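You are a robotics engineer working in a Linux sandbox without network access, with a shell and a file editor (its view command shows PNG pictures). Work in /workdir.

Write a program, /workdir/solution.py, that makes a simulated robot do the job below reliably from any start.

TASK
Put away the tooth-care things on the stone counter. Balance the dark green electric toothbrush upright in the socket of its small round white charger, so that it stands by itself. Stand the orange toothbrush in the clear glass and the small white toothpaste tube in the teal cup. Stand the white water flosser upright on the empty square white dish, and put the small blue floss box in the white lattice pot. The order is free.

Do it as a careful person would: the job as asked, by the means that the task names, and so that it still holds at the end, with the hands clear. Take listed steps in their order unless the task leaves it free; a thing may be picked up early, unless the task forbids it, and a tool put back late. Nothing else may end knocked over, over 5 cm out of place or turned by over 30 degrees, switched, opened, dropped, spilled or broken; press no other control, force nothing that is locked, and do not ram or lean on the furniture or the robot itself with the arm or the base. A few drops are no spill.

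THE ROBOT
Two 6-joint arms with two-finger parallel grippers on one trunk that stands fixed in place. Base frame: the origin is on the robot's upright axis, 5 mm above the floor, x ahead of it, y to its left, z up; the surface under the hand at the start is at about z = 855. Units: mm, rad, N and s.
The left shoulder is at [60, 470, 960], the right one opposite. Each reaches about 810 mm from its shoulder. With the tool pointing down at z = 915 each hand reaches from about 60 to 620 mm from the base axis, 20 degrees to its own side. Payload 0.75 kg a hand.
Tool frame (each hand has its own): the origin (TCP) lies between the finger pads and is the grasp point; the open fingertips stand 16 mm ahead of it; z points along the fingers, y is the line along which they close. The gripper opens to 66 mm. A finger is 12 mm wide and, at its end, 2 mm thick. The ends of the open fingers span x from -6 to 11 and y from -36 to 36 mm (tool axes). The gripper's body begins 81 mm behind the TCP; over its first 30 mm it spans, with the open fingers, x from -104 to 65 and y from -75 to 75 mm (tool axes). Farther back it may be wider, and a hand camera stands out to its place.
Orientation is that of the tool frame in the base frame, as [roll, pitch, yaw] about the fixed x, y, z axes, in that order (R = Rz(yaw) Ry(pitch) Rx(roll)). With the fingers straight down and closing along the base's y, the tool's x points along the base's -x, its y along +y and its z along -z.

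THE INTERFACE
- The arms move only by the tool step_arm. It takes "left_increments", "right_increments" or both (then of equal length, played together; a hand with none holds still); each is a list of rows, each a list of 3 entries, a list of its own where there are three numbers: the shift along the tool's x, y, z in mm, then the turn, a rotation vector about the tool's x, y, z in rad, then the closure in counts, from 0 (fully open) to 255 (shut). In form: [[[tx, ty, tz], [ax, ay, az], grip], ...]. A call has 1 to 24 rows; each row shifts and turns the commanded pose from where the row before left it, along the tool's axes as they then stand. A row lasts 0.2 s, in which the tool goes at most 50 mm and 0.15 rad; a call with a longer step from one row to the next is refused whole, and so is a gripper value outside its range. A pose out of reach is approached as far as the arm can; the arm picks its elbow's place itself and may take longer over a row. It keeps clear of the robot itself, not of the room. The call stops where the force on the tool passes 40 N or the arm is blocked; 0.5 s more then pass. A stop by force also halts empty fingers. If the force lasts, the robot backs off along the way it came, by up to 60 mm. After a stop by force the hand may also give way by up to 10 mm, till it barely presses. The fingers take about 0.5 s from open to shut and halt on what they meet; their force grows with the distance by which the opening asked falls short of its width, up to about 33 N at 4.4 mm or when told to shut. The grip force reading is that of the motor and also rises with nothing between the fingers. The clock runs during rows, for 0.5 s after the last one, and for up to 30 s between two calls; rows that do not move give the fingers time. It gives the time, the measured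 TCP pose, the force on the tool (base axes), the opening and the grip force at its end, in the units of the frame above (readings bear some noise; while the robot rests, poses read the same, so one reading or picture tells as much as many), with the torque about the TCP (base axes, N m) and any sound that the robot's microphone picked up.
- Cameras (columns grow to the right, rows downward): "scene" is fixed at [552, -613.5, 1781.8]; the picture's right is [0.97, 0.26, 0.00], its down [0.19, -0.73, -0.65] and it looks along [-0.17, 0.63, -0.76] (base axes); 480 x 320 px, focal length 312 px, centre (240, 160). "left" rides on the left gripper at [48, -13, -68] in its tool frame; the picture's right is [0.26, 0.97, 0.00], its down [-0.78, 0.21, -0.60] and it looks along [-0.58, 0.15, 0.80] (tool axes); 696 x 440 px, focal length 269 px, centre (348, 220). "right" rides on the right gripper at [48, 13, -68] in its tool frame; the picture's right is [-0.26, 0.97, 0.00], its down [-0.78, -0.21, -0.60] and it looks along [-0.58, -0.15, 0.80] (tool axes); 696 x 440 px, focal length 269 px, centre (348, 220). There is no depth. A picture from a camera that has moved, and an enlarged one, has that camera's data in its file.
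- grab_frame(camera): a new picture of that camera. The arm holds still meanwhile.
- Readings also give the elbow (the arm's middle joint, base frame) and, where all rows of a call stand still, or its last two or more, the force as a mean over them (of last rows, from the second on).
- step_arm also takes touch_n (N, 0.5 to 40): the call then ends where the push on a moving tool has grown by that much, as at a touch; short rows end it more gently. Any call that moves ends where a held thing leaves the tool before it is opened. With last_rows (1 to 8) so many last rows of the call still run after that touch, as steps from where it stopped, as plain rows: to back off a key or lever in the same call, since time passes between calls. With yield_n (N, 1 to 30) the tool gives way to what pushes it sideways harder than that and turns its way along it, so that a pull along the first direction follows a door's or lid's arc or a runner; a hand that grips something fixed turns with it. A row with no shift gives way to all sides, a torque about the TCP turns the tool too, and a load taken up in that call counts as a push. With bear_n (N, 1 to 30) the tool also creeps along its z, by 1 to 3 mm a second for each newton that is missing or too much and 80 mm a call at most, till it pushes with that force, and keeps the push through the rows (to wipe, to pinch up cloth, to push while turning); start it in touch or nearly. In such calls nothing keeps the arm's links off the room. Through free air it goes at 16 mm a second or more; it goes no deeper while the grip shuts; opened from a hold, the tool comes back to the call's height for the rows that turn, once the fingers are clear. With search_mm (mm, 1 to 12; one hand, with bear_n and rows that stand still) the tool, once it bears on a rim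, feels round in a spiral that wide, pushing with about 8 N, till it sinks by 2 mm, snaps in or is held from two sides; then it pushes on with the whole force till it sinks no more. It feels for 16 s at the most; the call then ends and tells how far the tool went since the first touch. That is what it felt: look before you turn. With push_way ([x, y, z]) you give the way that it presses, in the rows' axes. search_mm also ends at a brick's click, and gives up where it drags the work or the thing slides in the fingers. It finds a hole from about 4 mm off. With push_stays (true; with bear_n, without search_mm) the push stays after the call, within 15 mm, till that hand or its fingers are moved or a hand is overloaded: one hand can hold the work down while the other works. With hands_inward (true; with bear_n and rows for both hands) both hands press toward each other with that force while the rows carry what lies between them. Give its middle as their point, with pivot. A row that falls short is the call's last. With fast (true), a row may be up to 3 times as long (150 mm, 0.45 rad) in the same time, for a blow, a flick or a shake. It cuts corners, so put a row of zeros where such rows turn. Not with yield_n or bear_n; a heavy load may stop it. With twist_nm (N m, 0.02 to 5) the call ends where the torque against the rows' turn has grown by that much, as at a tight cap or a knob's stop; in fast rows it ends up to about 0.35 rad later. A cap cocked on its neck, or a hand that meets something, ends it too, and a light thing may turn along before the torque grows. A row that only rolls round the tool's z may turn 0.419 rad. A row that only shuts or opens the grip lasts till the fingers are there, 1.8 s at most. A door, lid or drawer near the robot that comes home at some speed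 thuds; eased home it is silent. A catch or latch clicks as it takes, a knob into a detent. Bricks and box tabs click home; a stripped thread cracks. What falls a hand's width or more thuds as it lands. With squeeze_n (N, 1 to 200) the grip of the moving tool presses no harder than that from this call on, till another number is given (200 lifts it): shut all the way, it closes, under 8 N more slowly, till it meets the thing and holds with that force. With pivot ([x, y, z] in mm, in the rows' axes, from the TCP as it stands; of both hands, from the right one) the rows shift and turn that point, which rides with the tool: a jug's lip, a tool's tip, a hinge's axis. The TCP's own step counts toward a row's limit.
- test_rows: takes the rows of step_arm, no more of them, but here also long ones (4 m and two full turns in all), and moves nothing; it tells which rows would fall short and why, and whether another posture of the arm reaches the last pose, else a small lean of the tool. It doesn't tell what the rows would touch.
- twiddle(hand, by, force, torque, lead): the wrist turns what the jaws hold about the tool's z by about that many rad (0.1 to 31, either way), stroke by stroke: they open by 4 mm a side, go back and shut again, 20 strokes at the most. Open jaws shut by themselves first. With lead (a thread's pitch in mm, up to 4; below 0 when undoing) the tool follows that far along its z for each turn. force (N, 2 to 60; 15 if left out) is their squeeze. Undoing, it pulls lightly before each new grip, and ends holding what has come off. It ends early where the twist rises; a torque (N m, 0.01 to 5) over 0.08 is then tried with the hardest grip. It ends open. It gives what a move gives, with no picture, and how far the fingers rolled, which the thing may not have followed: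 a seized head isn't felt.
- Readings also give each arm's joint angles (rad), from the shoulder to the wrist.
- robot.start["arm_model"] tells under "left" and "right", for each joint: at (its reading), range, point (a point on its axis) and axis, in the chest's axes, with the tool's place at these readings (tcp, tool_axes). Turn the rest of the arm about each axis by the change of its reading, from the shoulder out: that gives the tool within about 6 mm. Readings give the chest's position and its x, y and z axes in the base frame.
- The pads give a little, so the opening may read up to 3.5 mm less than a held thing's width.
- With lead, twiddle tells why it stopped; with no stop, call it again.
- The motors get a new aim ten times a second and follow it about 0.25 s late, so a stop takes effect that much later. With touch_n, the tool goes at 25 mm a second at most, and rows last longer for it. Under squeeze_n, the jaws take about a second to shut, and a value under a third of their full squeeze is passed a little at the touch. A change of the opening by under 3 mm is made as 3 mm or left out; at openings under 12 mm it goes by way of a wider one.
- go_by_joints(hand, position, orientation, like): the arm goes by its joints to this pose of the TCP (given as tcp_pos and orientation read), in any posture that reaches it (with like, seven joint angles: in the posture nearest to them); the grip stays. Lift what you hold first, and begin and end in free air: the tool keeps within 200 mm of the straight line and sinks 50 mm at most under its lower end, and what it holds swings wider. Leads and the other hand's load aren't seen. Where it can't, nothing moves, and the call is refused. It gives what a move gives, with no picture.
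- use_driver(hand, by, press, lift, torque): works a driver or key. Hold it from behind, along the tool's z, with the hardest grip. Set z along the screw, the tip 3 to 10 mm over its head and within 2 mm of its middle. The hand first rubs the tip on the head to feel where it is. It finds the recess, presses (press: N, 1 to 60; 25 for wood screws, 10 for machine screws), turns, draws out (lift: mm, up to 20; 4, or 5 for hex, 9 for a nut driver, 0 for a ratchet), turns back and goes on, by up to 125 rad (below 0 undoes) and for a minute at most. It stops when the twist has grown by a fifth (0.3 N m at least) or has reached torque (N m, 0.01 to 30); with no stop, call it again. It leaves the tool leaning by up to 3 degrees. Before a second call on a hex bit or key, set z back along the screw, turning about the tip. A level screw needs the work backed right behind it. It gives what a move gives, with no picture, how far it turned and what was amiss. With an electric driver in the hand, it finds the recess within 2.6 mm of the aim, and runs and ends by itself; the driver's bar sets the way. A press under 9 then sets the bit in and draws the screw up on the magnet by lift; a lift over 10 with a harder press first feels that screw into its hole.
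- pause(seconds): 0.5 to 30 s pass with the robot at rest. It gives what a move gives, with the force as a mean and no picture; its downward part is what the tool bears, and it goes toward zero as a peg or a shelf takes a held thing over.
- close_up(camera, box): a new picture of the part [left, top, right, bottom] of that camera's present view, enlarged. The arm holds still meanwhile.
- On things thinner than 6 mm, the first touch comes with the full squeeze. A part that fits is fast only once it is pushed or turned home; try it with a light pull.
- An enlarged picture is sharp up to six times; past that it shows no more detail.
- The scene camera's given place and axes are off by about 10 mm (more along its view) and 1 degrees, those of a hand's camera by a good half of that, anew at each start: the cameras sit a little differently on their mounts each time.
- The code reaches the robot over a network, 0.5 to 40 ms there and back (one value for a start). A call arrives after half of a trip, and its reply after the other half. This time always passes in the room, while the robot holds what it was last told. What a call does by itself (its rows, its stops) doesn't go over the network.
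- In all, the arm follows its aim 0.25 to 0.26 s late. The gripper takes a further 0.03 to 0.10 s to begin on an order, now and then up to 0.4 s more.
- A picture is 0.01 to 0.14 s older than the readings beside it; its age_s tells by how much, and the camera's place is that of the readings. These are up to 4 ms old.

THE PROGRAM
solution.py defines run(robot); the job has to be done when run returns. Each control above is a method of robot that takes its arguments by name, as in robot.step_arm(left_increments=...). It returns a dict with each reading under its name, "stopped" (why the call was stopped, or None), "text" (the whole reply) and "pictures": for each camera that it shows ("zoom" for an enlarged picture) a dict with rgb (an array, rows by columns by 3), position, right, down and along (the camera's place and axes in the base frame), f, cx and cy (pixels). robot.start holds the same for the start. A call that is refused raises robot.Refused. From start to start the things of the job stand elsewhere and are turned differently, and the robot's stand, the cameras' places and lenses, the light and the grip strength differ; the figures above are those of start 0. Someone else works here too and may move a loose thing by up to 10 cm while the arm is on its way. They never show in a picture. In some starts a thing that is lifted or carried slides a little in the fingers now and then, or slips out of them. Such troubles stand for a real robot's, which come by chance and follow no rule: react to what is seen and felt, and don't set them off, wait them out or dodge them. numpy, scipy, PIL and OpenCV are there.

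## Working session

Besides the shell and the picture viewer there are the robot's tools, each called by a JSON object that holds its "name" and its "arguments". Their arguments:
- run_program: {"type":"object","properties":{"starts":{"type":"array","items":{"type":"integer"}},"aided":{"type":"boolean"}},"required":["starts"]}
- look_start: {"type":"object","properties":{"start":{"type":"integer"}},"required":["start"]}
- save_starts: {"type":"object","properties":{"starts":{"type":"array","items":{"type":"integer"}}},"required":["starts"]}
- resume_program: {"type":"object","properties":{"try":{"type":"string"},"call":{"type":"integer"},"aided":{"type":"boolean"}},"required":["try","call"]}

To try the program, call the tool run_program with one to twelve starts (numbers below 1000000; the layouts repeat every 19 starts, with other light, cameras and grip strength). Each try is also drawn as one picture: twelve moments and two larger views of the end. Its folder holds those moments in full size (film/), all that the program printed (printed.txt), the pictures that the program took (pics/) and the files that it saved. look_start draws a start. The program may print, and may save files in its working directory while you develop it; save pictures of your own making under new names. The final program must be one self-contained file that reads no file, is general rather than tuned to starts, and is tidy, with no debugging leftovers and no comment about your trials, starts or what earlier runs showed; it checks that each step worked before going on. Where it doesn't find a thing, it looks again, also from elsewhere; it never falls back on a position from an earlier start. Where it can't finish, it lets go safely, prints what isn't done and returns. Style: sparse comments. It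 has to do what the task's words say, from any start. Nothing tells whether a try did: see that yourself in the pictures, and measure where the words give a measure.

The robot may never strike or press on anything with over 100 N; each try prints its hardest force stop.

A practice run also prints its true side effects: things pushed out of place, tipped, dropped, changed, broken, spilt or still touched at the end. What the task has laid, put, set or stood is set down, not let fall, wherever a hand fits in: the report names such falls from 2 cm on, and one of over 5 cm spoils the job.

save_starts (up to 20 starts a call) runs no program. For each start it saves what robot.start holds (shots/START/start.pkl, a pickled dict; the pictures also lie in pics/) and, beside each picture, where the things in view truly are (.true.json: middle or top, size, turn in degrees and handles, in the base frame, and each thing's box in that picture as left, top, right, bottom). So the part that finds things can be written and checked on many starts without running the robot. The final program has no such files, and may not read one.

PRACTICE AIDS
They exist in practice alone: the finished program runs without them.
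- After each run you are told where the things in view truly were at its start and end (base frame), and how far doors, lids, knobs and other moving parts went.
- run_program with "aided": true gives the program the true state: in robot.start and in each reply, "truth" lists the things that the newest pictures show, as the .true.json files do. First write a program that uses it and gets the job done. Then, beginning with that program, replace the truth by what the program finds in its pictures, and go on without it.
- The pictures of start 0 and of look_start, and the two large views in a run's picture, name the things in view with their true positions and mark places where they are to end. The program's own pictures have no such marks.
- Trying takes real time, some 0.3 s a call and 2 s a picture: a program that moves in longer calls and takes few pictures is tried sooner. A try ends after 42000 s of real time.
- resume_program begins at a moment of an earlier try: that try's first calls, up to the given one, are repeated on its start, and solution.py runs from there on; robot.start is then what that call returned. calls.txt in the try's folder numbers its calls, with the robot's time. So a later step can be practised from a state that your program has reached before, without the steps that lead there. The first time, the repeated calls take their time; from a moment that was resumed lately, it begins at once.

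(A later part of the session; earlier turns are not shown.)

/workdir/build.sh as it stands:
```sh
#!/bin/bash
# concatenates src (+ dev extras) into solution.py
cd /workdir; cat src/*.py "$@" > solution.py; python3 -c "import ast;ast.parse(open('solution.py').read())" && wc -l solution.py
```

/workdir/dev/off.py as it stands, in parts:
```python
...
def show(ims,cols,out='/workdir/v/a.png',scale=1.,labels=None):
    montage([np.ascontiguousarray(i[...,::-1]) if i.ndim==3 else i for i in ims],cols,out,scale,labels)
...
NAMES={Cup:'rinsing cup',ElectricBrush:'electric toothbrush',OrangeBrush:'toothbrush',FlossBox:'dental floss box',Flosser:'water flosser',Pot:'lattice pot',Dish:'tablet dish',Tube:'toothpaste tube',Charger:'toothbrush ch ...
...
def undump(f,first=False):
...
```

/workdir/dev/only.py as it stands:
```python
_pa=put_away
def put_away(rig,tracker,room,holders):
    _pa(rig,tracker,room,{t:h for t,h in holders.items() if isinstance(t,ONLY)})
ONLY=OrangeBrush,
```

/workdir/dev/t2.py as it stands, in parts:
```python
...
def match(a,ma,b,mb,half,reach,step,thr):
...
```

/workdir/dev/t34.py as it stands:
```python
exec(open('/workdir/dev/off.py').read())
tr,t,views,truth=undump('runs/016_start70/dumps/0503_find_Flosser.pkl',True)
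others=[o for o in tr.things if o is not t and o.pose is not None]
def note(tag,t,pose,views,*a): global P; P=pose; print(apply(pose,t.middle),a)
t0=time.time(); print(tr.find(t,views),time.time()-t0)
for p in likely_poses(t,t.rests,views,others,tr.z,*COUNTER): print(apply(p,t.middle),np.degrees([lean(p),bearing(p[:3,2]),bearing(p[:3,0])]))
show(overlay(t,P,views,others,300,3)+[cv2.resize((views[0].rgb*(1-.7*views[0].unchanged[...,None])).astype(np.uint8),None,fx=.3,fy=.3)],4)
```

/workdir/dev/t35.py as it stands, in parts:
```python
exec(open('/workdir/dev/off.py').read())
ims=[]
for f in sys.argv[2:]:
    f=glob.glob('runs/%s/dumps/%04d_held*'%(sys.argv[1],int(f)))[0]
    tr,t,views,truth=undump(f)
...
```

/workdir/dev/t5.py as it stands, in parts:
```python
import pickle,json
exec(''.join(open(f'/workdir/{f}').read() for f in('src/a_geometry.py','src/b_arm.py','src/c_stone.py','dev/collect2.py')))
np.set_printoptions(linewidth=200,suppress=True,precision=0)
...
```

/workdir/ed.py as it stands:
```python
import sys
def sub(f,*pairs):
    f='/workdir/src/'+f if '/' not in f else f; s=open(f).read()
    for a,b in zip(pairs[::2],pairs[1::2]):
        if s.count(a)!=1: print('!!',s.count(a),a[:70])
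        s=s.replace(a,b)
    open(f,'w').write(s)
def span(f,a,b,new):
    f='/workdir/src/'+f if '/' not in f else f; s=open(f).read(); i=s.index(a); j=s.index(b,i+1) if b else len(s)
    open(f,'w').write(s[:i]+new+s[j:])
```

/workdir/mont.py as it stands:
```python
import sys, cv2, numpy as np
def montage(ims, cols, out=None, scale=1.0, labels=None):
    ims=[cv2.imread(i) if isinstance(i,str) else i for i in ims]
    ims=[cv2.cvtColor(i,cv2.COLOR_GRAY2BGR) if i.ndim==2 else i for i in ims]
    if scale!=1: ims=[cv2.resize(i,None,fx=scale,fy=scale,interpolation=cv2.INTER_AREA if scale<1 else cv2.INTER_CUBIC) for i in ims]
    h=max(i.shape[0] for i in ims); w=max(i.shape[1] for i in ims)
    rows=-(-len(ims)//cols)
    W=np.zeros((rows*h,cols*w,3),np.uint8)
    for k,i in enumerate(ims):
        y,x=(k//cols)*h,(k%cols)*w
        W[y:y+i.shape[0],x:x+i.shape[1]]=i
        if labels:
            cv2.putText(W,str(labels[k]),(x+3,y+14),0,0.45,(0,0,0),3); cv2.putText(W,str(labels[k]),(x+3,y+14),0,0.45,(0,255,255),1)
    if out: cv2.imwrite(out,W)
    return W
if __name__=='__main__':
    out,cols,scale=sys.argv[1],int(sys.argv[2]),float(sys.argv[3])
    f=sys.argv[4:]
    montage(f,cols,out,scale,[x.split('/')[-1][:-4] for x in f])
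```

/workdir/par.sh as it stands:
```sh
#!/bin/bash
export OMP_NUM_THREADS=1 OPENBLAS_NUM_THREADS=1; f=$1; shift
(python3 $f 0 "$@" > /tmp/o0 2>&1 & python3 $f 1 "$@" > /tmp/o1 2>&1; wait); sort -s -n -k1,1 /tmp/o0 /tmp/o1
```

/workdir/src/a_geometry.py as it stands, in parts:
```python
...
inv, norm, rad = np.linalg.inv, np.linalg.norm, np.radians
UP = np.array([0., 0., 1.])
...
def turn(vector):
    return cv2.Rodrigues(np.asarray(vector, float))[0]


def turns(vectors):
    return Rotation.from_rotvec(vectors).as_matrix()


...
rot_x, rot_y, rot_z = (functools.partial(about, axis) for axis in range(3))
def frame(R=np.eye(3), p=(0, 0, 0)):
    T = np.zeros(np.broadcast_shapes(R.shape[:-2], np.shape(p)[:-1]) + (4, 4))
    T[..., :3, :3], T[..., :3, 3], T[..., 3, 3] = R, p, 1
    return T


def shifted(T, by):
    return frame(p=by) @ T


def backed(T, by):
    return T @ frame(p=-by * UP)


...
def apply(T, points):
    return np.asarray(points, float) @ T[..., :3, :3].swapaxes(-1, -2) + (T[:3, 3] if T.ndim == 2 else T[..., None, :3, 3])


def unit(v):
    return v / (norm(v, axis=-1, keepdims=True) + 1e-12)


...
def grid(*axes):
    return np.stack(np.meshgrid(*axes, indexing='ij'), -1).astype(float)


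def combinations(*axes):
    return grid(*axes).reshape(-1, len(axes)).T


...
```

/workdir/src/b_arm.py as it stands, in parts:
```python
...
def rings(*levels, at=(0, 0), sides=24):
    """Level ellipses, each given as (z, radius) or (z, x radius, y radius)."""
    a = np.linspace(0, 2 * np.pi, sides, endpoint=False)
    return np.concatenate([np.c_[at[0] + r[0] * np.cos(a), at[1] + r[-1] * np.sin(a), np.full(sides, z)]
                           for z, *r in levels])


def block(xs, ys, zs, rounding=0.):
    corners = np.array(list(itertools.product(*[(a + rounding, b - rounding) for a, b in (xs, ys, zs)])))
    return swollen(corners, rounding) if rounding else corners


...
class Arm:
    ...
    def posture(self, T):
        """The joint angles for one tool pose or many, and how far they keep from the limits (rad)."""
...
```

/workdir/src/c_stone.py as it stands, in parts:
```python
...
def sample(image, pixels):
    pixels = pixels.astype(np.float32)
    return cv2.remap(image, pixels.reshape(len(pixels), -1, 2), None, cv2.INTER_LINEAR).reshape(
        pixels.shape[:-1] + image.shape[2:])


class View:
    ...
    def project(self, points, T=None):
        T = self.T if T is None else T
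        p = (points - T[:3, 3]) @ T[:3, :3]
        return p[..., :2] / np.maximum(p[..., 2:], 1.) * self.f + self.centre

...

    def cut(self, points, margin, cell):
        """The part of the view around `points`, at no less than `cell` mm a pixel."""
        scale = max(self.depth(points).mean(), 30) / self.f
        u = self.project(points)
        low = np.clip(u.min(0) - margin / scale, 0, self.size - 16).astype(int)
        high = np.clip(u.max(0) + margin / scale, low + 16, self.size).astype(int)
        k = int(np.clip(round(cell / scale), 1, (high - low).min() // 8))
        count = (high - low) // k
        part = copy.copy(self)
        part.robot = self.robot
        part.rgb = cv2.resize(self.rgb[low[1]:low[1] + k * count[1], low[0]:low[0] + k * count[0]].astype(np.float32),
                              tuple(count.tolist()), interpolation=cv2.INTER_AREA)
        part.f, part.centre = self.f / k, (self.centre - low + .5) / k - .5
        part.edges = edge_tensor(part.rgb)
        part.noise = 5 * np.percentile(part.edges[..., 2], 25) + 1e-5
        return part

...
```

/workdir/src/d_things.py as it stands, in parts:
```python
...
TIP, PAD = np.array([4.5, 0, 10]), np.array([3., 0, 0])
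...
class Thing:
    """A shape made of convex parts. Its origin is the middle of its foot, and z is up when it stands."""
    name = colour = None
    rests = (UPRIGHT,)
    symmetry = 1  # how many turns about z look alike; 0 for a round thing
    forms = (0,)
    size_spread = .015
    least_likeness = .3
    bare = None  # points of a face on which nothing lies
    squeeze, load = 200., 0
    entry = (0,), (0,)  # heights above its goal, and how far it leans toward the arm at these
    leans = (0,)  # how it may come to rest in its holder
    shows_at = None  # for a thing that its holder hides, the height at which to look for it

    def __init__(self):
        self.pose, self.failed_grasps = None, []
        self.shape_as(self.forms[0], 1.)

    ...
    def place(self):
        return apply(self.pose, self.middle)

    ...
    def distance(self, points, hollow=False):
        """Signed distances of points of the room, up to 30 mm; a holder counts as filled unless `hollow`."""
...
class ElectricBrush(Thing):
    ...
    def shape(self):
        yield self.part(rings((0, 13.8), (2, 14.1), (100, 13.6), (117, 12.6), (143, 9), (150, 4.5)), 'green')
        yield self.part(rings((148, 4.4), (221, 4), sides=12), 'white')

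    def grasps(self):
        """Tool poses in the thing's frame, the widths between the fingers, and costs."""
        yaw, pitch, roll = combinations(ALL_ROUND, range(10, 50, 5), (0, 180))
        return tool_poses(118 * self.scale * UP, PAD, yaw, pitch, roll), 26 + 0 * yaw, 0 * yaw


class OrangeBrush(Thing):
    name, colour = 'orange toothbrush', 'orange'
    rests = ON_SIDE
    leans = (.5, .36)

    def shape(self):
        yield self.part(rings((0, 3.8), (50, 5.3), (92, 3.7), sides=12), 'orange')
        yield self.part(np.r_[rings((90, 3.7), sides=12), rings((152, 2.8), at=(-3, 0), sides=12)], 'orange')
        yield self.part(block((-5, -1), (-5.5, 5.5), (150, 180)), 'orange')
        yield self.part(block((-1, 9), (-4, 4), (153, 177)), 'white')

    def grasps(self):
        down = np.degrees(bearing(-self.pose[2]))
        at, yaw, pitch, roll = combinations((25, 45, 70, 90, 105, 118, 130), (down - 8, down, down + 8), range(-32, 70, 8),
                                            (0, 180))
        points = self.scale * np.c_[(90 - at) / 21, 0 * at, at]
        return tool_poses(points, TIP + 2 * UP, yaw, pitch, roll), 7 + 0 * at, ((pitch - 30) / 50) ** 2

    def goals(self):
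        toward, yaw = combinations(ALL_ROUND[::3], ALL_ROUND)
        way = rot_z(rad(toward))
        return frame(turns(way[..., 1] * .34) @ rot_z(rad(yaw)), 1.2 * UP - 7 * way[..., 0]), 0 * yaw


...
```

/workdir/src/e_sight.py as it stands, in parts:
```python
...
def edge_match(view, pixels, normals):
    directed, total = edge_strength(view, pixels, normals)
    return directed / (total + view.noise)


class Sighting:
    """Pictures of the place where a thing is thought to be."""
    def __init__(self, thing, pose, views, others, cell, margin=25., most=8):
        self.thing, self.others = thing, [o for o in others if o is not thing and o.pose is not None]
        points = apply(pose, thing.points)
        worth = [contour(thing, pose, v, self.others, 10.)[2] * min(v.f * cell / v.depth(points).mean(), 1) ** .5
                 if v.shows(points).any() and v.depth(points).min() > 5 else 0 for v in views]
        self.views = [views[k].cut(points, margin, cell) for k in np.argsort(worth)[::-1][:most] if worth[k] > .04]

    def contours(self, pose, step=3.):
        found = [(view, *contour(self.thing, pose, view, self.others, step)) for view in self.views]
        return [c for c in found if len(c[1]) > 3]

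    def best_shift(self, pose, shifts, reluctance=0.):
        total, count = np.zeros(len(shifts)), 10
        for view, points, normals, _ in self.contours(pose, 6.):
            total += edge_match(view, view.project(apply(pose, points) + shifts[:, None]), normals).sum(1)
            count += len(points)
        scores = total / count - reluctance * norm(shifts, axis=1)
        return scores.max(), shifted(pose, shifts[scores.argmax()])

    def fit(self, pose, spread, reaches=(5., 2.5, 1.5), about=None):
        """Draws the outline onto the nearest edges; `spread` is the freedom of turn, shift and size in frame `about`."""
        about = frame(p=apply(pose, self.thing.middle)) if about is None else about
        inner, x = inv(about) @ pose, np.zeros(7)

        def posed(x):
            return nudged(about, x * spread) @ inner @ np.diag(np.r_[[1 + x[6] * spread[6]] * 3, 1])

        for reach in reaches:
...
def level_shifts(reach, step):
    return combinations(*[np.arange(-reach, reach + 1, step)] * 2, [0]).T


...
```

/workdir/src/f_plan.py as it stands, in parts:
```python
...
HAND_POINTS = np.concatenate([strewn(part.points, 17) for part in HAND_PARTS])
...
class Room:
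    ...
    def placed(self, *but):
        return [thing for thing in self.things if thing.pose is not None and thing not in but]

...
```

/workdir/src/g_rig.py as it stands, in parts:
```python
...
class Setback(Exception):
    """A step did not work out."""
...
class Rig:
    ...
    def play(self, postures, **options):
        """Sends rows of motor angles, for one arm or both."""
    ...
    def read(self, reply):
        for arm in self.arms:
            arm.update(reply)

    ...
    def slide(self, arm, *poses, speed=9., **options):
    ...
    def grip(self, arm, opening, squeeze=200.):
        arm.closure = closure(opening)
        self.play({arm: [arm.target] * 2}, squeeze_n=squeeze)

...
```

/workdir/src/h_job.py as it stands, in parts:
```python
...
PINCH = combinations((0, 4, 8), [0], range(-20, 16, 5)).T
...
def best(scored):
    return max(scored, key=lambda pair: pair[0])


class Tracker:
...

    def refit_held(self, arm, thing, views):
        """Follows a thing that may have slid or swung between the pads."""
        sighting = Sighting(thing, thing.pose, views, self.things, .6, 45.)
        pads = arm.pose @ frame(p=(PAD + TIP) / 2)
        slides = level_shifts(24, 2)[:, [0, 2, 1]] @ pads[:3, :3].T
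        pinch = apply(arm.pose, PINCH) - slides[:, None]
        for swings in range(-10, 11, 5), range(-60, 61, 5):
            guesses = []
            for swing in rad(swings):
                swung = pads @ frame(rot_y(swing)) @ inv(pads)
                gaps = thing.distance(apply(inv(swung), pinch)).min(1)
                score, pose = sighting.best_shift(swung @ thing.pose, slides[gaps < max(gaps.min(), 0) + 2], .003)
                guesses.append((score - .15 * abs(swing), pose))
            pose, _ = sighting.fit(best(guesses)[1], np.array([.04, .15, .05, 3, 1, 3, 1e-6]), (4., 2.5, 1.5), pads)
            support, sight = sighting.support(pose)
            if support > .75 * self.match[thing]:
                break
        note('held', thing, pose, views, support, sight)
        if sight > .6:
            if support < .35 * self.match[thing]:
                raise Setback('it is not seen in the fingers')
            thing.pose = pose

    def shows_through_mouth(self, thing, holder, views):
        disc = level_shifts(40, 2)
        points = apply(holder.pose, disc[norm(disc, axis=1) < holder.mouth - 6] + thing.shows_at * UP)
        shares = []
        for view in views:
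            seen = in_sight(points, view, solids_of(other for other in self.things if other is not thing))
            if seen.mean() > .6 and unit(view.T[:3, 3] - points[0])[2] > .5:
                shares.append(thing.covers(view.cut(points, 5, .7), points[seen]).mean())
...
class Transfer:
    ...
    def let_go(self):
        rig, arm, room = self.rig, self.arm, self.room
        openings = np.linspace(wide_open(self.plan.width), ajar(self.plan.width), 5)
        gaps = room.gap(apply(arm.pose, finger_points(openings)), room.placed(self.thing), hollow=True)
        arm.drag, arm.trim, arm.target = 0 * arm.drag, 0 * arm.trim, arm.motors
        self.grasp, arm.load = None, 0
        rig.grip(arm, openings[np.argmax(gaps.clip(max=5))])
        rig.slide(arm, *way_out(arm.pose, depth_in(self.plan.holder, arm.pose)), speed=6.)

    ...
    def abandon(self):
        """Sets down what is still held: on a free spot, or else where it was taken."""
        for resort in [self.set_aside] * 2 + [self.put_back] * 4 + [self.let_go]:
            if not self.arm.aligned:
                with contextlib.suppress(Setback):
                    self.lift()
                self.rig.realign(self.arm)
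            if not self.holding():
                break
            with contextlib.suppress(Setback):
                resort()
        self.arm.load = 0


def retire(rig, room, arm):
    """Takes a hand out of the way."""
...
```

View /workdir/v/a.png

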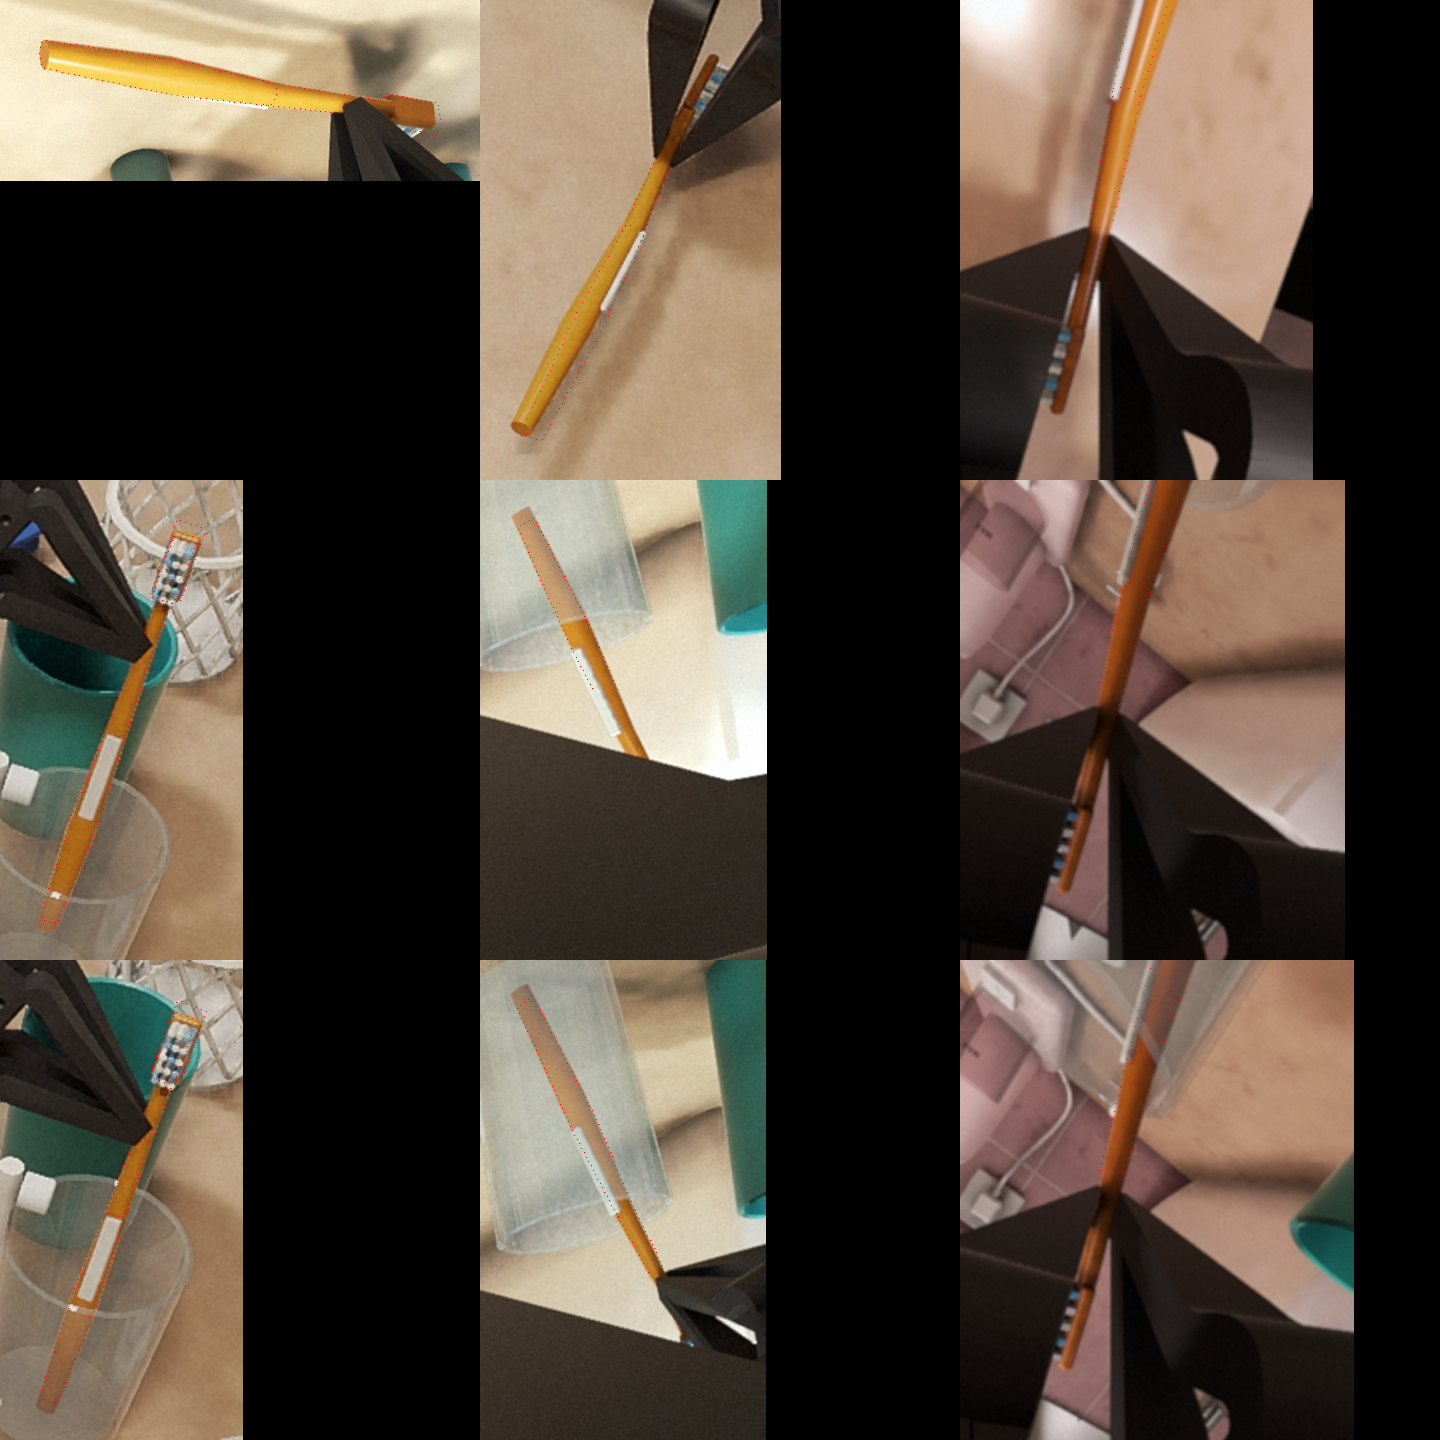

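```bash
cd /workdir && cp -r src /tmp/src_old && cat > /tmp/e.py <<'EOF'
from ed import *
span('e_sight.py','    def best_shift','    def fit(','''    def best_move(self, pose, moves, reluctance=0.):
        """The best of some small rigid moves, as (score, pose); `reluctance` is the cost of each mm."""
        total, count = np.zeros(len(moves)), 10
        for view, points, normals, _ in self.contours(pose, 6. if len(moves) > 60 else 2.):
            total += edge_match(view, view.project(apply(moves @ pose, points)), normals).sum(1)
            count += len(points)
        corners = self.thing.points[::7]
        scores = total / count - reluctance * norm(apply(moves @ pose - pose, corners), axis=-1).mean(1)
        return scores.max(), moves[scores.argmax()] @ pose

    def best_shift(self, pose, shifts, reluctance=0.):
        return self.best_move(pose, frame(p=shifts), reluctance)

''')
sub('e_sight.py','views[k].cut(points, margin, cell) for k in np.argsort(worth)[::-1][:most] if worth[k] > .04]','''views[k].cut(points, margin, cell, thing.faint)
                      for k in np.argsort(worth)[::-1][:most] if worth[k] > .04]''')
sub('c_stone.py','def cut(self, points, margin, cell):','def cut(self, points, margin, cell, faint=1e-5):','25) + 1e-5','25) + faint')
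sub('d_things.py','''    least_likeness = .3
''','''    least_likeness = .3
    faint = 1e-5  # weaker edges cannot be its own
''','''    leans = (.5, .36)
''','''    leans, faint = (.5, .36), 1e-3
''')
span('h_job.py','    def refit_held','        note(\'held\'','''    def refit_held(self, arm, thing, views):
        """Follows a thing that may have turned, slid or swung between the pads."""
        coarse, fine = (Sighting(thing, thing.pose, views, self.things, cell, 60.) for cell in (1.4, .6))
        pinch = apply(arm.pose, PINCH)
        pads = frame(arm.pose[:3, :3], pinch[thing.distance(pinch).argmin()])

        def turned():
            moves = frame(turns(rad(level_shifts(7, 1)) @ thing.pose[:3, :3].T @ pads[:3, :3]))
            return coarse.best_move(thing.pose, pads @ moves @ inv(pads), .004)

        def slid(swing):
            swung = pads @ frame(rot_y(rad(swing))) @ inv(pads)
            more, x, z = combinations(range(-10, 11, 2), *[np.arange(-25, 26, 2.5)] * 2)
            moves = pads @ frame(rot_y(rad(more)), np.c_[x, 0 * x, z]) @ inv(pads)
            gaps = thing.distance(apply(inv(moves @ swung), pinch)).min(1)
            score, pose = coarse.best_move(swung @ thing.pose, moves[gaps < max(gaps.min(), 0) + 2], .002)
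            return score - abs(swing) / 400, pose

        found = []
        for swings in (), (0,), (-66, -44, -22, 22, 44, 66):
            _, pose = best(map(slid, swings)) if swings else turned()
            pose, _ = fine.fit(pose, IN_HAND, (4., 2.5), pads)
            _, pose = fine.best_shift(pose, np.outer(range(-20, 21), pose[:3, 2]), .002)
            pose, _ = fine.fit(pose, IN_HAND, (2., 1.5), pads)
            support, sight = fine.support(pose)
            found.append((support - .03 * len(found), sight, pose))
            if support > .92 * self.match[thing]:
                break
        support, sight, pose = best(found)
''')
sub('h_job.py','PINCH = ','IN_HAND = np.array([.06, .12, .06, 3, 1, 3, 1e-6])\nPINCH = ')
EOF
PYTHONPATH=. python3 /tmp/e.py
cat > dev/t36.py <<'EOF'
exec(open('/workdir/dev/off.py').read())
part=int(sys.argv[1]); files=sorted(glob.glob('runs/%s/dumps/*held_%s*'%(sys.argv[2],sys.argv[3])))[part::2*int(sys.argv[4]) if len(sys.argv)>4 else 2]
def note(tag,t,pose,views,*a): global S; S=a
rng=np.random.default_rng(1)
for f in files:
    tr,t,views,truth=undump(f)
    arm=min(tr.rig.arms,key=lambda a:norm(a.pose[:3,3]-t.place)); p0=t.pose
    t0=time.time()
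    try: tr.refit_held(arm,t,views)
    except Setback: print('SETBACK')
    dt=time.time()-t0; ref=t.pose; s0=S
    off=np.median([o.place-truth[NAMES[type(o)]]['centre'] for o in tr.things if isinstance(o,(Cup,Pot,Dish)) and NAMES[type(o)] in truth],0)
    ends=np.array([[0,0,0],[0,0,t.points[:,2].max()]]); out=[]
    pads=arm.pose@frame(p=TIP); t0=time.time()
    for sw,sl in (3,3),(8,10),(30,8):
        M=frame(turn(rad(rng.uniform(-1,1,3)*[3,sw,3])))
        d=rng.uniform(-1,1,2)*[sl,min(sl,5)]; ax=ref[:3,2]
        t.pose=pads@M@inv(pads)@shifted(ref,d[0]*ax+d[1]*np.cross(ax,pads[:3,1]))
        try: tr.refit_held(arm,t,views)
        except Setback: pass
        out.append('%5.1f(%.2f)'%(norm(apply(t.pose-ref,ends),axis=1).max(),S[0]))
    print(f.split('start')[1].replace('/dumps/',' ')[:14],'%.2f %.2f/%.2f'%(s0[1],s0[0],tr.match[t]),'moved %4.1f'%norm(apply(p0-ref,ends),axis=1).max(),'true',(apply(ref,t.middle)-truth[NAMES[type(t)]]['centre']-off).round(),*out,'%.1f %.1fs'%(dt,(time.time()-t0)/3))
EOF
./par.sh dev/t36.py '017_*' Orange | sort
```

```text
48 0084_held_O 1.77 0.83/0.84 moved  2.3 true [-2.  2.  0.]   0.4(0.82)   0.1(0.82)   0.4(0.82) 0.2 0.1s
48 0089_held_O 1.74 0.81/0.84 moved  2.3 true [-2.  0. -1.]   0.1(0.81)   0.1(0.81)   0.2(0.82) 0.2 0.1s
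48 0094_held_O 1.64 0.83/0.84 moved  1.0 true [-2.  1. -2.]   0.4(0.83)   1.7(0.83)   0.5(0.83) 0.2 0.1s
48 0099_held_O 1.44 0.84/0.84 moved  0.7 true [-2.  0. -1.]   1.4(0.84)   1.6(0.85)   0.5(0.85) 0.2 0.1s
48 0144_held_O 0.80 0.76/0.84 moved  5.8 true [-2. -1. -1.]   3.3(0.78)   2.2(0.75)   5.3(0.73) 0.4 0.2s
48 0151_held_O 1.02 0.79/0.84 moved  3.7 true [-2. -0. -1.]   0.1(0.79)   2.6(0.72)   2.4(0.68) 0.1 0.3s
48 0159_held_O 0.69 0.88/0.84 moved  0.8 true [-2. -1. -1.]   0.2(0.86)   1.9(0.88)   2.0(0.81) 0.1 0.2s
48 0166_held_O 1.31 0.84/0.84 moved  1.1 true [-1. -1. -0.]   0.1(0.83)   0.1(0.83)   0.1(0.77) 0.2 0.2s
48 0173_held_O 1.65 0.85/0.84 moved  0.6 true [-0. -1. -2.]   0.1(0.84)   0.3(0.85)   0.1(0.85) 0.2 0.1s
48 0181_held_O 1.88 0.73/0.84 moved  0.7 true [-0. -0. -1.]   0.1(0.73)   1.0(0.72)   0.7(0.75) 0.6 0.5s
58 0085_held_O 1.54 0.87/0.80 moved  6.1 true [ 0. -0.  1.]   0.1(0.87)   0.0(0.88)   0.0(0.81) 0.2 0.2s
58 0092_held_O 1.47 0.83/0.80 moved  6.3 true [-0.  0.  1.]   0.1(0.83)   0.1(0.83)   0.1(0.77) 0.2 0.2s
58 0100_held_O 0.97 0.66/0.80 moved  9.0 true [1. 2. 4.]   9.0(0.68)   9.5(0.68)   5.4(0.64) 0.5 0.4s
58 0107_held_O 1.15 0.77/0.80 moved  5.5 true [-1. -1.  2.]   3.8(0.77)   0.1(0.77)   1.4(0.76) 0.1 0.1s
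58 0115_held_O 1.15 0.81/0.80 moved  1.6 true [ 0. -0.  1.]   0.1(0.81)   3.8(0.77)   1.4(0.80) 0.1 0.1s
58 0122_held_O 1.48 0.77/0.80 moved  2.7 true [ 0. -0.  3.]   3.0(0.74)   3.0(0.74)   0.3(0.77) 0.2 0.1s
58 0131_held_O 1.70 0.71/0.80 moved  3.6 true [-0. -0.  2.]   2.5(0.74)   2.6(0.74)   2.5(0.71) 0.3 0.2s
58 0138_held_O 1.70 0.75/0.80 moved  4.9 true [-0. -0.  0.]   0.0(0.75)   0.6(0.73)   0.2(0.71) 0.2 0.3s
58 0145_held_O 1.70 0.72/0.80 moved  5.0 true [-0. -0.  0.]   0.0(0.75)   0.0(0.75)   0.1(0.72) 0.3 0.2s
62 0085_held_O 1.07 0.68/0.77 moved  5.1 true [ 0. -1. -1.]   0.5(0.68)   1.4(0.67)   0.5(0.61) 0.5 0.5s
62 0093_held_O 1.34 0.68/0.77 moved  5.0 true [ 0. -1.  0.]   0.4(0.68)   0.4(0.66)   1.3(0.60) 0.5 0.5s
62 0100_held_O 1.18 0.76/0.77 moved  6.6 true [-0. -3. -1.]   0.9(0.72)   4.4(0.78)   3.6(0.75) 0.2 0.2s
62 0107_held_O 1.25 0.79/0.77 moved  5.2 true [-0. -2. -3.]   1.6(0.80)   1.3(0.80)   4.4(0.71) 0.2 0.2s
62 0117_held_O 1.22 0.76/0.77 moved  2.7 true [-1. -2.  1.]   0.9(0.74)   0.1(0.76)   0.1(0.69) 0.2 0.3s
62 0127_held_O 1.56 0.79/0.77 moved  1.7 true [-0. -1.  0.]   0.1(0.79)   0.3(0.79)   1.3(0.76) 0.2 0.1s
62 0134_held_O 1.83 0.68/0.77 moved  1.7 true [-1. -1. -1.]   0.2(0.68)   3.4(0.65)   0.1(0.65) 0.6 0.5s
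66 0082_held_O 1.22 0.84/0.81 moved  1.3 true [-2. -0.  2.]   3.2(0.85)   3.1(0.84)   3.3(0.83) 0.2 0.1s
66 0087_held_O 1.21 0.86/0.81 moved  4.6 true [-2.  2.  0.]   0.1(0.86)   3.3(0.85)   3.1(0.86) 0.2 0.1s
66 0092_held_O 1.21 0.86/0.81 moved  5.0 true [-3. -1.  1.]   3.0(0.86)  16.4(0.80)  28.8(0.71) 0.2 0.2s
66 0097_held_O 1.23 0.87/0.81 moved  1.7 true [-3. -1.  0.]   0.0(0.87)  16.5(0.83)  19.1(0.74) 0.2 0.3s
66 0102_held_O 1.23 0.86/0.81 moved  1.9 true [-3.  1.  1.]   0.2(0.85)   8.0(0.82)  21.4(0.80) 0.2 0.1s
66 0144_held_O 1.20 0.84/0.81 moved  6.8 true [-2.  1.  1.]   1.9(0.84)   3.2(0.83)   2.0(0.84) 0.2 0.1s
66 0152_held_O 1.36 0.77/0.81 moved  7.4 true [-2.  0.  1.]   0.7(0.83)   0.1(0.80)   1.2(0.76) 0.3 0.2s
66 0160_held_O 0.98 0.86/0.81 moved  1.3 true [-1.  0.  1.]   0.1(0.86)   0.1(0.86)   0.4(0.80) 0.2 0.2s
66 0167_held_O 1.13 0.80/0.81 moved  6.0 true [-1. -0.  3.]   0.2(0.81)   1.7(0.81)   0.0(0.74) 0.2 0.2s
66 0174_held_O 1.34 0.77/0.81 moved  2.9 true [ 0. -1.  3.]   0.1(0.77)   0.2(0.77)   0.1(0.71) 0.2 0.2s
66 0181_held_O 1.70 0.78/0.81 moved  1.3 true [ 0. -0.  3.]   0.3(0.79)   0.1(0.75)   0.1(0.72) 0.2 0.3s
66 0189_held_O 1.87 0.70/0.81 moved  3.8 true [-0. -0.  1.]   0.1(0.71)   0.6(0.69)   0.5(0.65) 0.6 0.5s
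```

```bash
cd /workdir && cat > dev/t37.py <<'EOF'
exec(open('/workdir/dev/off.py').read())
# pictures laid onto the brush's own x-z or y-z plane
ims=[]
for run,n in (('017_start58',85),('017_start58',92),('017_start48',84),('017_start66',144),('017_start58',115),('017_start48',173)):
    tr,t,views,truth=undump(glob.glob('runs/%s/dumps/%04d_held*'%(run,n))[0])
    arm=min(tr.rig.arms,key=lambda a:norm(a.pose[:3,3]-t.place)); tr.refit_held(arm,t,views)
    for v in views:
        e=unit(apply(inv(t.pose),v.T[:3,3])-t.middle)
        if v.arm==arm.name or abs(e[2])>.75: continue
        k=int(abs(e[0])>abs(e[1]))
        if abs(e[k])>.45: continue
        G=grid(np.arange(-13,13,1/7),np.arange(-8,190,1/7)); P=np.zeros(G.shape[:2]+(3,)); P[...,k]=G[...,0]; P[...,2]=G[...,1]
        im=sample(v.rgb,v.project(apply(t.pose,P))).copy()
        for p in t.parts: cv2.polylines(im,[cv2.convexHull(((p.points[:,[2,k]]+[8,13])*7).astype(np.int32))],True,(255,0,0))
        for z in range(0,181,10): cv2.putText(im,str(z),((z+8)*7,12),0,.4,(0,0,0)); im[:20,(z+8)*7]=0
        print(run,n,v.arm,e,t.scale); ims.append(im)
show(ims[:7],1)
EOF
python3 dev/t37.py
```

```text
017_start58 85 None [ 0.24 -0.78 -0.57] 0.9916888526732794
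017_start58 92 right [-0.4  -0.54 -0.74] 0.9916888526732794
017_start48 84 None [-0.12 -0.81  0.58] 0.9972284591330586
017_start66 144 None [-0.29 -0.81 -0.51] 0.9941083921217023
017_start58 115 None [0.91 0.07 0.4 ] 0.9916888526732794
017_start48 173 left [-0.91 -0.17  0.38] 0.9972284591330586
```

View /workdir/v/a.png

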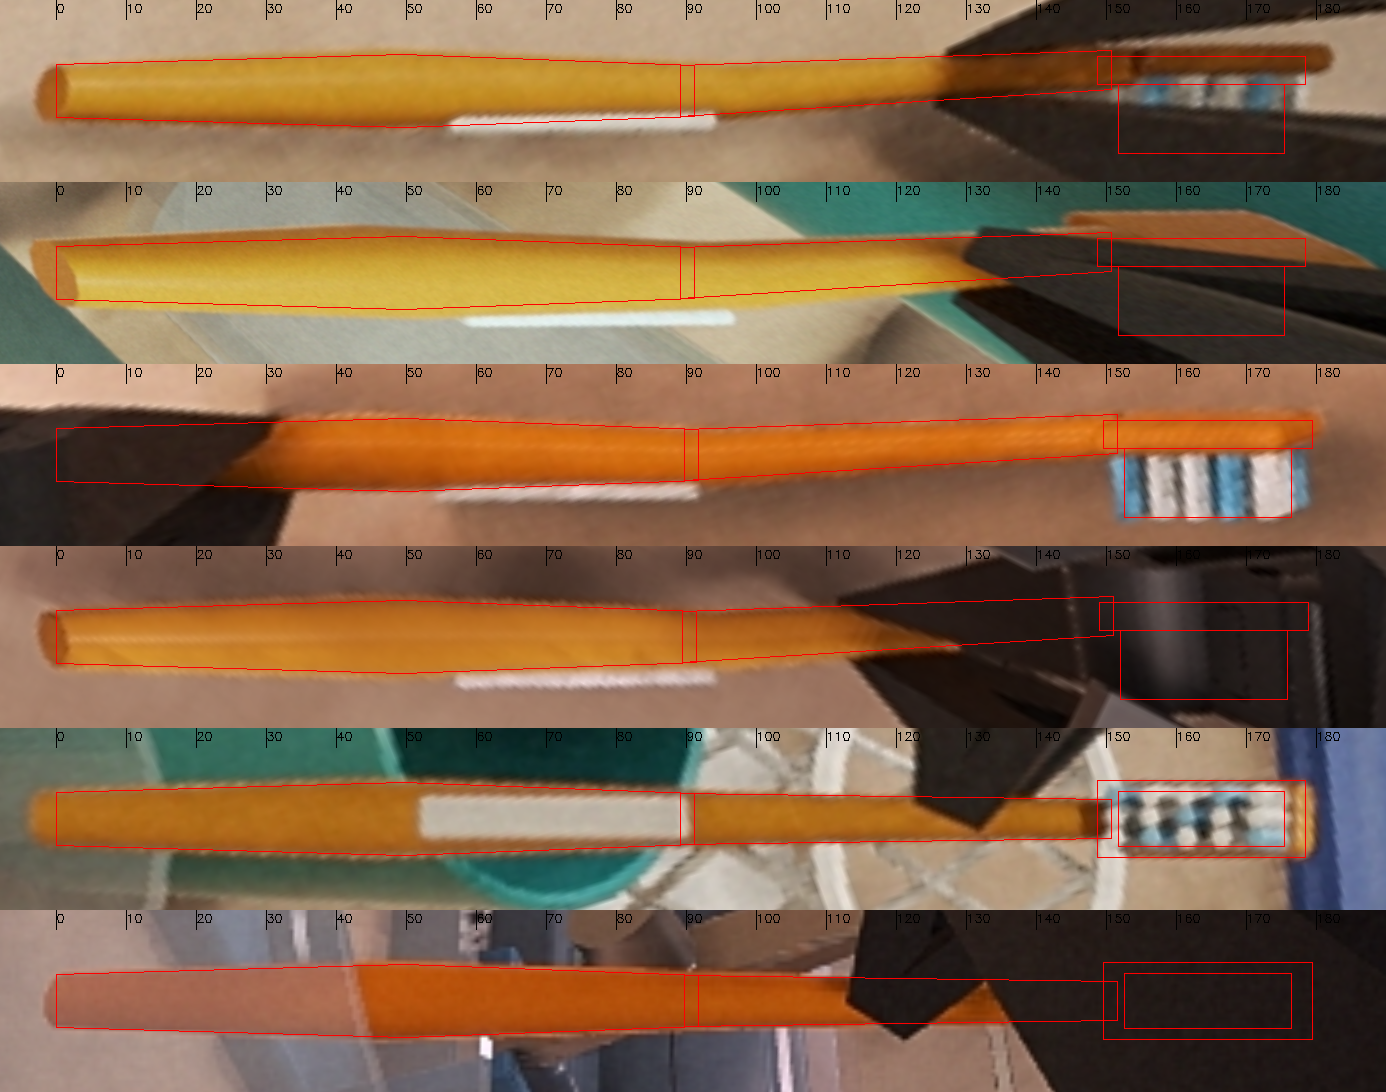

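```bash
cd /workdir && cat > /tmp/e.py <<'EOF'
from ed import *
span('d_things.py','        yield self.part(rings((0, 3.8), (50','''
    def grasps''','''        yield self.part(rings((0, 3.8), (48, 5.5), (97, 3.9), sides=12), 'orange')
        yield self.part(np.r_[rings((94, 3.9), sides=12), rings((154, 2.6), at=(-3.3, 0), sides=12)], 'orange')
        yield self.part(block((-5.4, -1.6), (-5, 5), (152, 180)), 'orange')
        yield self.part(block((-1.6, 8.5), (-4, 4), (153.5, 178)), 'white')
        yield self.part(block((3.7, 5.4), (-3, 3), (56, 92)))
''')
EOF
PYTHONPATH=. python3 /tmp/e.py; ./par.sh dev/t36.py '017_*' Orange | sort | cut -c1-8,15-
```

```text
48 0084_ 1.66 0.83/0.84 moved  2.4 true [-2. -0.  0.]   0.0(0.83)   0.0(0.83)   0.1(0.83) 0.2 0.1s
48 0089_ 1.63 0.82/0.84 moved  2.4 true [-2.  0. -1.]   0.1(0.82)   0.1(0.82)   0.2(0.82) 0.2 0.1s
48 0094_ 1.51 0.84/0.84 moved  1.0 true [-2.  1. -1.]   0.0(0.84)   0.2(0.83)   1.4(0.83) 0.2 0.1s
48 0099_ 1.35 0.84/0.84 moved  1.8 true [-2. -0. -1.]   0.6(0.84)   0.3(0.83)   0.1(0.83) 0.2 0.1s
48 0144_ 0.69 0.77/0.84 moved  5.2 true [-2.  0. -1.]   0.1(0.77)   2.0(0.72)   4.9(0.70) 0.1 0.3s
48 0151_ 0.91 0.74/0.84 moved  3.9 true [-2. -1. -1.]   0.1(0.74)   1.2(0.69)   0.4(0.68) 0.4 0.3s
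48 0159_ 0.60 0.82/0.84 moved  1.4 true [-2. -2. -1.]   3.9(0.83)   9.9(0.81)  45.0(0.77) 0.2 0.2s
48 0166_ 1.14 0.80/0.84 moved  0.6 true [-1. -1. -1.]   0.7(0.80)   0.6(0.80)   1.6(0.75) 0.2 0.2s
48 0173_ 1.45 0.80/0.84 moved  1.2 true [-0. -1. -2.]   1.0(0.80)   0.9(0.80)   0.5(0.80) 0.2 0.1s
48 0181_ 1.65 0.73/0.84 moved  1.3 true [-1.  0. -1.]   0.7(0.72)   0.6(0.71)   0.1(0.73) 0.6 0.5s
58 0085_ 1.53 0.85/0.80 moved  6.1 true [-0. -0.  1.]   0.0(0.85)   0.1(0.85)   0.0(0.79) 0.2 0.3s
58 0092_ 1.40 0.81/0.80 moved  6.2 true [-0.  1.  1.]   0.1(0.81)   0.2(0.81)   0.1(0.75) 0.2 0.2s
58 0100_ 0.95 0.76/0.80 moved  5.0 true [1. 2. 2.]   1.7(0.77)   1.6(0.77)   1.5(0.78) 0.2 0.1s
58 0107_ 1.17 0.83/0.80 moved  5.4 true [-1. -1.  1.]   0.6(0.83)   0.1(0.83)   0.2(0.80) 0.1 0.1s
58 0115_ 1.17 0.84/0.80 moved  1.2 true [ 0. -0.  0.]   0.3(0.84)   0.2(0.84)   0.3(0.84) 0.2 0.1s
58 0122_ 1.49 0.82/0.80 moved  4.1 true [ 0. -0.  1.]   0.1(0.82)   0.3(0.82)   0.1(0.82) 0.2 0.1s
58 0131_ 1.73 0.76/0.80 moved  4.8 true [-0. -1.  0.]   0.4(0.75)   0.7(0.76)   0.9(0.74) 0.2 0.2s
58 0138_ 1.72 0.77/0.80 moved  4.5 true [0. 0. 1.]   0.1(0.77)   0.7(0.77)   0.8(0.76) 0.2 0.1s
58 0145_ 1.73 0.76/0.80 moved  4.6 true [0. 0. 1.]   0.1(0.76)   0.1(0.76)   0.5(0.72) 0.2 0.2s
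62 0085_ 0.95 0.74/0.77 moved  5.0 true [ 0. -2. -0.]   0.1(0.74)   0.5(0.73)   0.1(0.68) 0.2 0.2s
62 0093_ 1.22 0.74/0.77 moved  4.2 true [ 1. -1.  0.]   0.1(0.74)   0.1(0.71)   1.9(0.65) 0.2 0.3s
62 0100_ 1.05 0.69/0.77 moved  4.5 true [-0.  1.  0.]   4.7(0.73)   5.3(0.71)   1.1(0.73) 0.5 0.2s
62 0107_ 1.18 0.79/0.77 moved  6.0 true [-1. -2. -4.]   0.4(0.79)   0.4(0.79)   0.3(0.72) 0.2 0.3s
62 0117_ 1.14 0.77/0.77 moved  3.5 true [-1. -4. -4.]   0.7(0.77)   0.1(0.77)   6.1(0.65) 0.2 0.2s
62 0127_ 1.50 0.79/0.77 moved  2.3 true [-0. -0. -0.]   0.5(0.78)   0.5(0.78)   1.9(0.76) 0.2 0.1s
62 0134_ 1.73 0.73/0.77 moved  1.3 true [-1. -0. -0.]   0.0(0.73)   0.1(0.73)   0.0(0.70) 0.2 0.1s
66 0082_ 1.12 0.82/0.81 moved  1.3 true [-2. -0.  1.]   0.3(0.82)   4.2(0.84)   4.8(0.83) 0.2 0.1s
66 0087_ 1.09 0.83/0.81 moved  4.8 true [-2.  2. -1.]   0.1(0.84)   3.6(0.84)   3.6(0.84) 0.2 0.1s
66 0092_ 1.10 0.87/0.81 moved  4.2 true [-3. -1.  1.]   3.0(0.85)   4.8(0.81)  39.7(0.66) 0.2 0.2s
66 0097_ 1.08 0.85/0.81 moved  2.5 true [-3. -0.  0.]   0.3(0.86)   3.4(0.84)  21.2(0.72) 0.2 0.2s
66 0102_ 1.09 0.87/0.81 moved  1.7 true [-3.  1.  0.]   0.2(0.87)   9.9(0.79)  19.3(0.76) 0.2 0.1s
66 0144_ 1.09 0.84/0.81 moved  6.2 true [-2.  2. -0.]   0.2(0.83)   2.2(0.81)   1.4(0.79) 0.2 0.1s
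66 0152_ 1.30 0.72/0.81 moved  7.4 true [-2.  0.  1.]   0.5(0.77)   0.1(0.75)  10.3(0.54) 0.3 0.2s
66 0160_ 0.98 0.84/0.81 moved  1.4 true [-1.  0.  1.]   0.1(0.83)   0.1(0.83)   0.6(0.78) 0.2 0.2s
66 0167_ 1.08 0.81/0.81 moved  5.7 true [-1. -1.  1.]   0.1(0.81)   0.2(0.81)   0.2(0.75) 0.2 0.2s
66 0174_ 1.25 0.83/0.81 moved  2.3 true [-0. -1.  1.]   0.1(0.83)   0.2(0.83)   0.1(0.77) 0.2 0.2s
66 0181_ 1.62 0.78/0.81 moved  2.0 true [-1. -0.  1.]   0.1(0.79)   1.0(0.77)   0.1(0.71) 0.2 0.3s
66 0189_ 1.75 0.75/0.81 moved  4.2 true [-1. -0. -0.]   0.3(0.75)   0.5(0.73)   0.2(0.69) 0.2 0.3s
```

```bash
cd /workdir && cat > /tmp/e.py <<'EOF'
from ed import *
sub('h_job.py','if sight > .6:','if sight > .45:',
'''        self.grasp, arm.load = None, 0
''','''        arm.load = 0
        rig.play({arm: [arm.target]})
        self.grasp = None
''')
EOF
PYTHONPATH=. python3 /tmp/e.py
cat > dev/topple.py <<'EOF'
_sd=Transfer.set_down; DONE=set()
def _topple(self):
    t,arm,rig=self.thing,self.arm,self.rig
    if t in DONE: return _sd(self)
    DONE.add(t); opts=[]; rng=np.random.default_rng(int(abs(t.place[1])*100))
    for a in rad(np.arange(0,360,20)):
        d=rot_z(a)[:,0]; h=t.points[:,2].max()
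        line=t.pose[:3,3]+np.outer(np.linspace(-40,h+30,20),d)+15*UP
        T=frame(turn(np.cross(UP,d)*(.9 if h<40 else .5))@arm.pose[:3,:3],arm.pose[:3,3]+d*h*.25+UP*(10 if h<40 else -8))
        gap=min(self.room.gap(line[None],self.room.placed(t))[0],self.room.gap(apply(T,HAND_POINTS)[None],self.room.placed(t))[0])
        if arm.posture(T)[1]>0 and line[:,0].min()>330 and np.abs(arm.posture(T)[0]-arm.q).max()<1: opts.append((gap+rng.uniform(0,8),T))
    if opts: rig.slide(arm,best(opts)[1])
    rig.grip(arm,66); rig.slide(arm,backed(arm.pose,50)); rig.grip(arm,0); note('TOPPLED',t.name)
    raise Setback('toppled on purpose')
Transfer.set_down=_topple
EOF
sed -i 's/^ONLY=.*/ONLY=ElectricBrush,Flosser,Tube,FlossBox/' dev/only.py; ./build.sh dev/spy.py dev/only.py dev/topple.py; python3 dev/t34.py
```

```text
2141 solution.py
[ 592.34 -420.47  896.79] (np.float64(0.1921967284673004), np.float64(0.7660538371952477))
False 5.701012134552002
[ 607.19 -432.81  886.57] [ 90.  26. -64.]
[ 631.19 -452.81  886.57] [ 90.  22. 112.]
[ 587.19 -408.81  886.57] [ 90.  62. 152.]
[ 659.19 -464.81  886.57] [ 90.   2. -88.]
[ 531.19 -412.81  977.25] [  0.   0. -80.]
[479.19  55.19 886.57] [ 90.  86. 176.]
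[ 523.19 -500.81  886.57] [  90. -154.  -64.]
[531.19 127.19 886.57] [ 90. -58.  32.]
[531.19  39.19 886.57] [ 90.  42. -48.]
[ 487.19 -408.81  977.25] [   0.    0. -100.]
[ 515.19 -468.81  886.57] [ 90. 178.  88.]
[499.19 127.19 886.57] [  90. -102.  168.]
```

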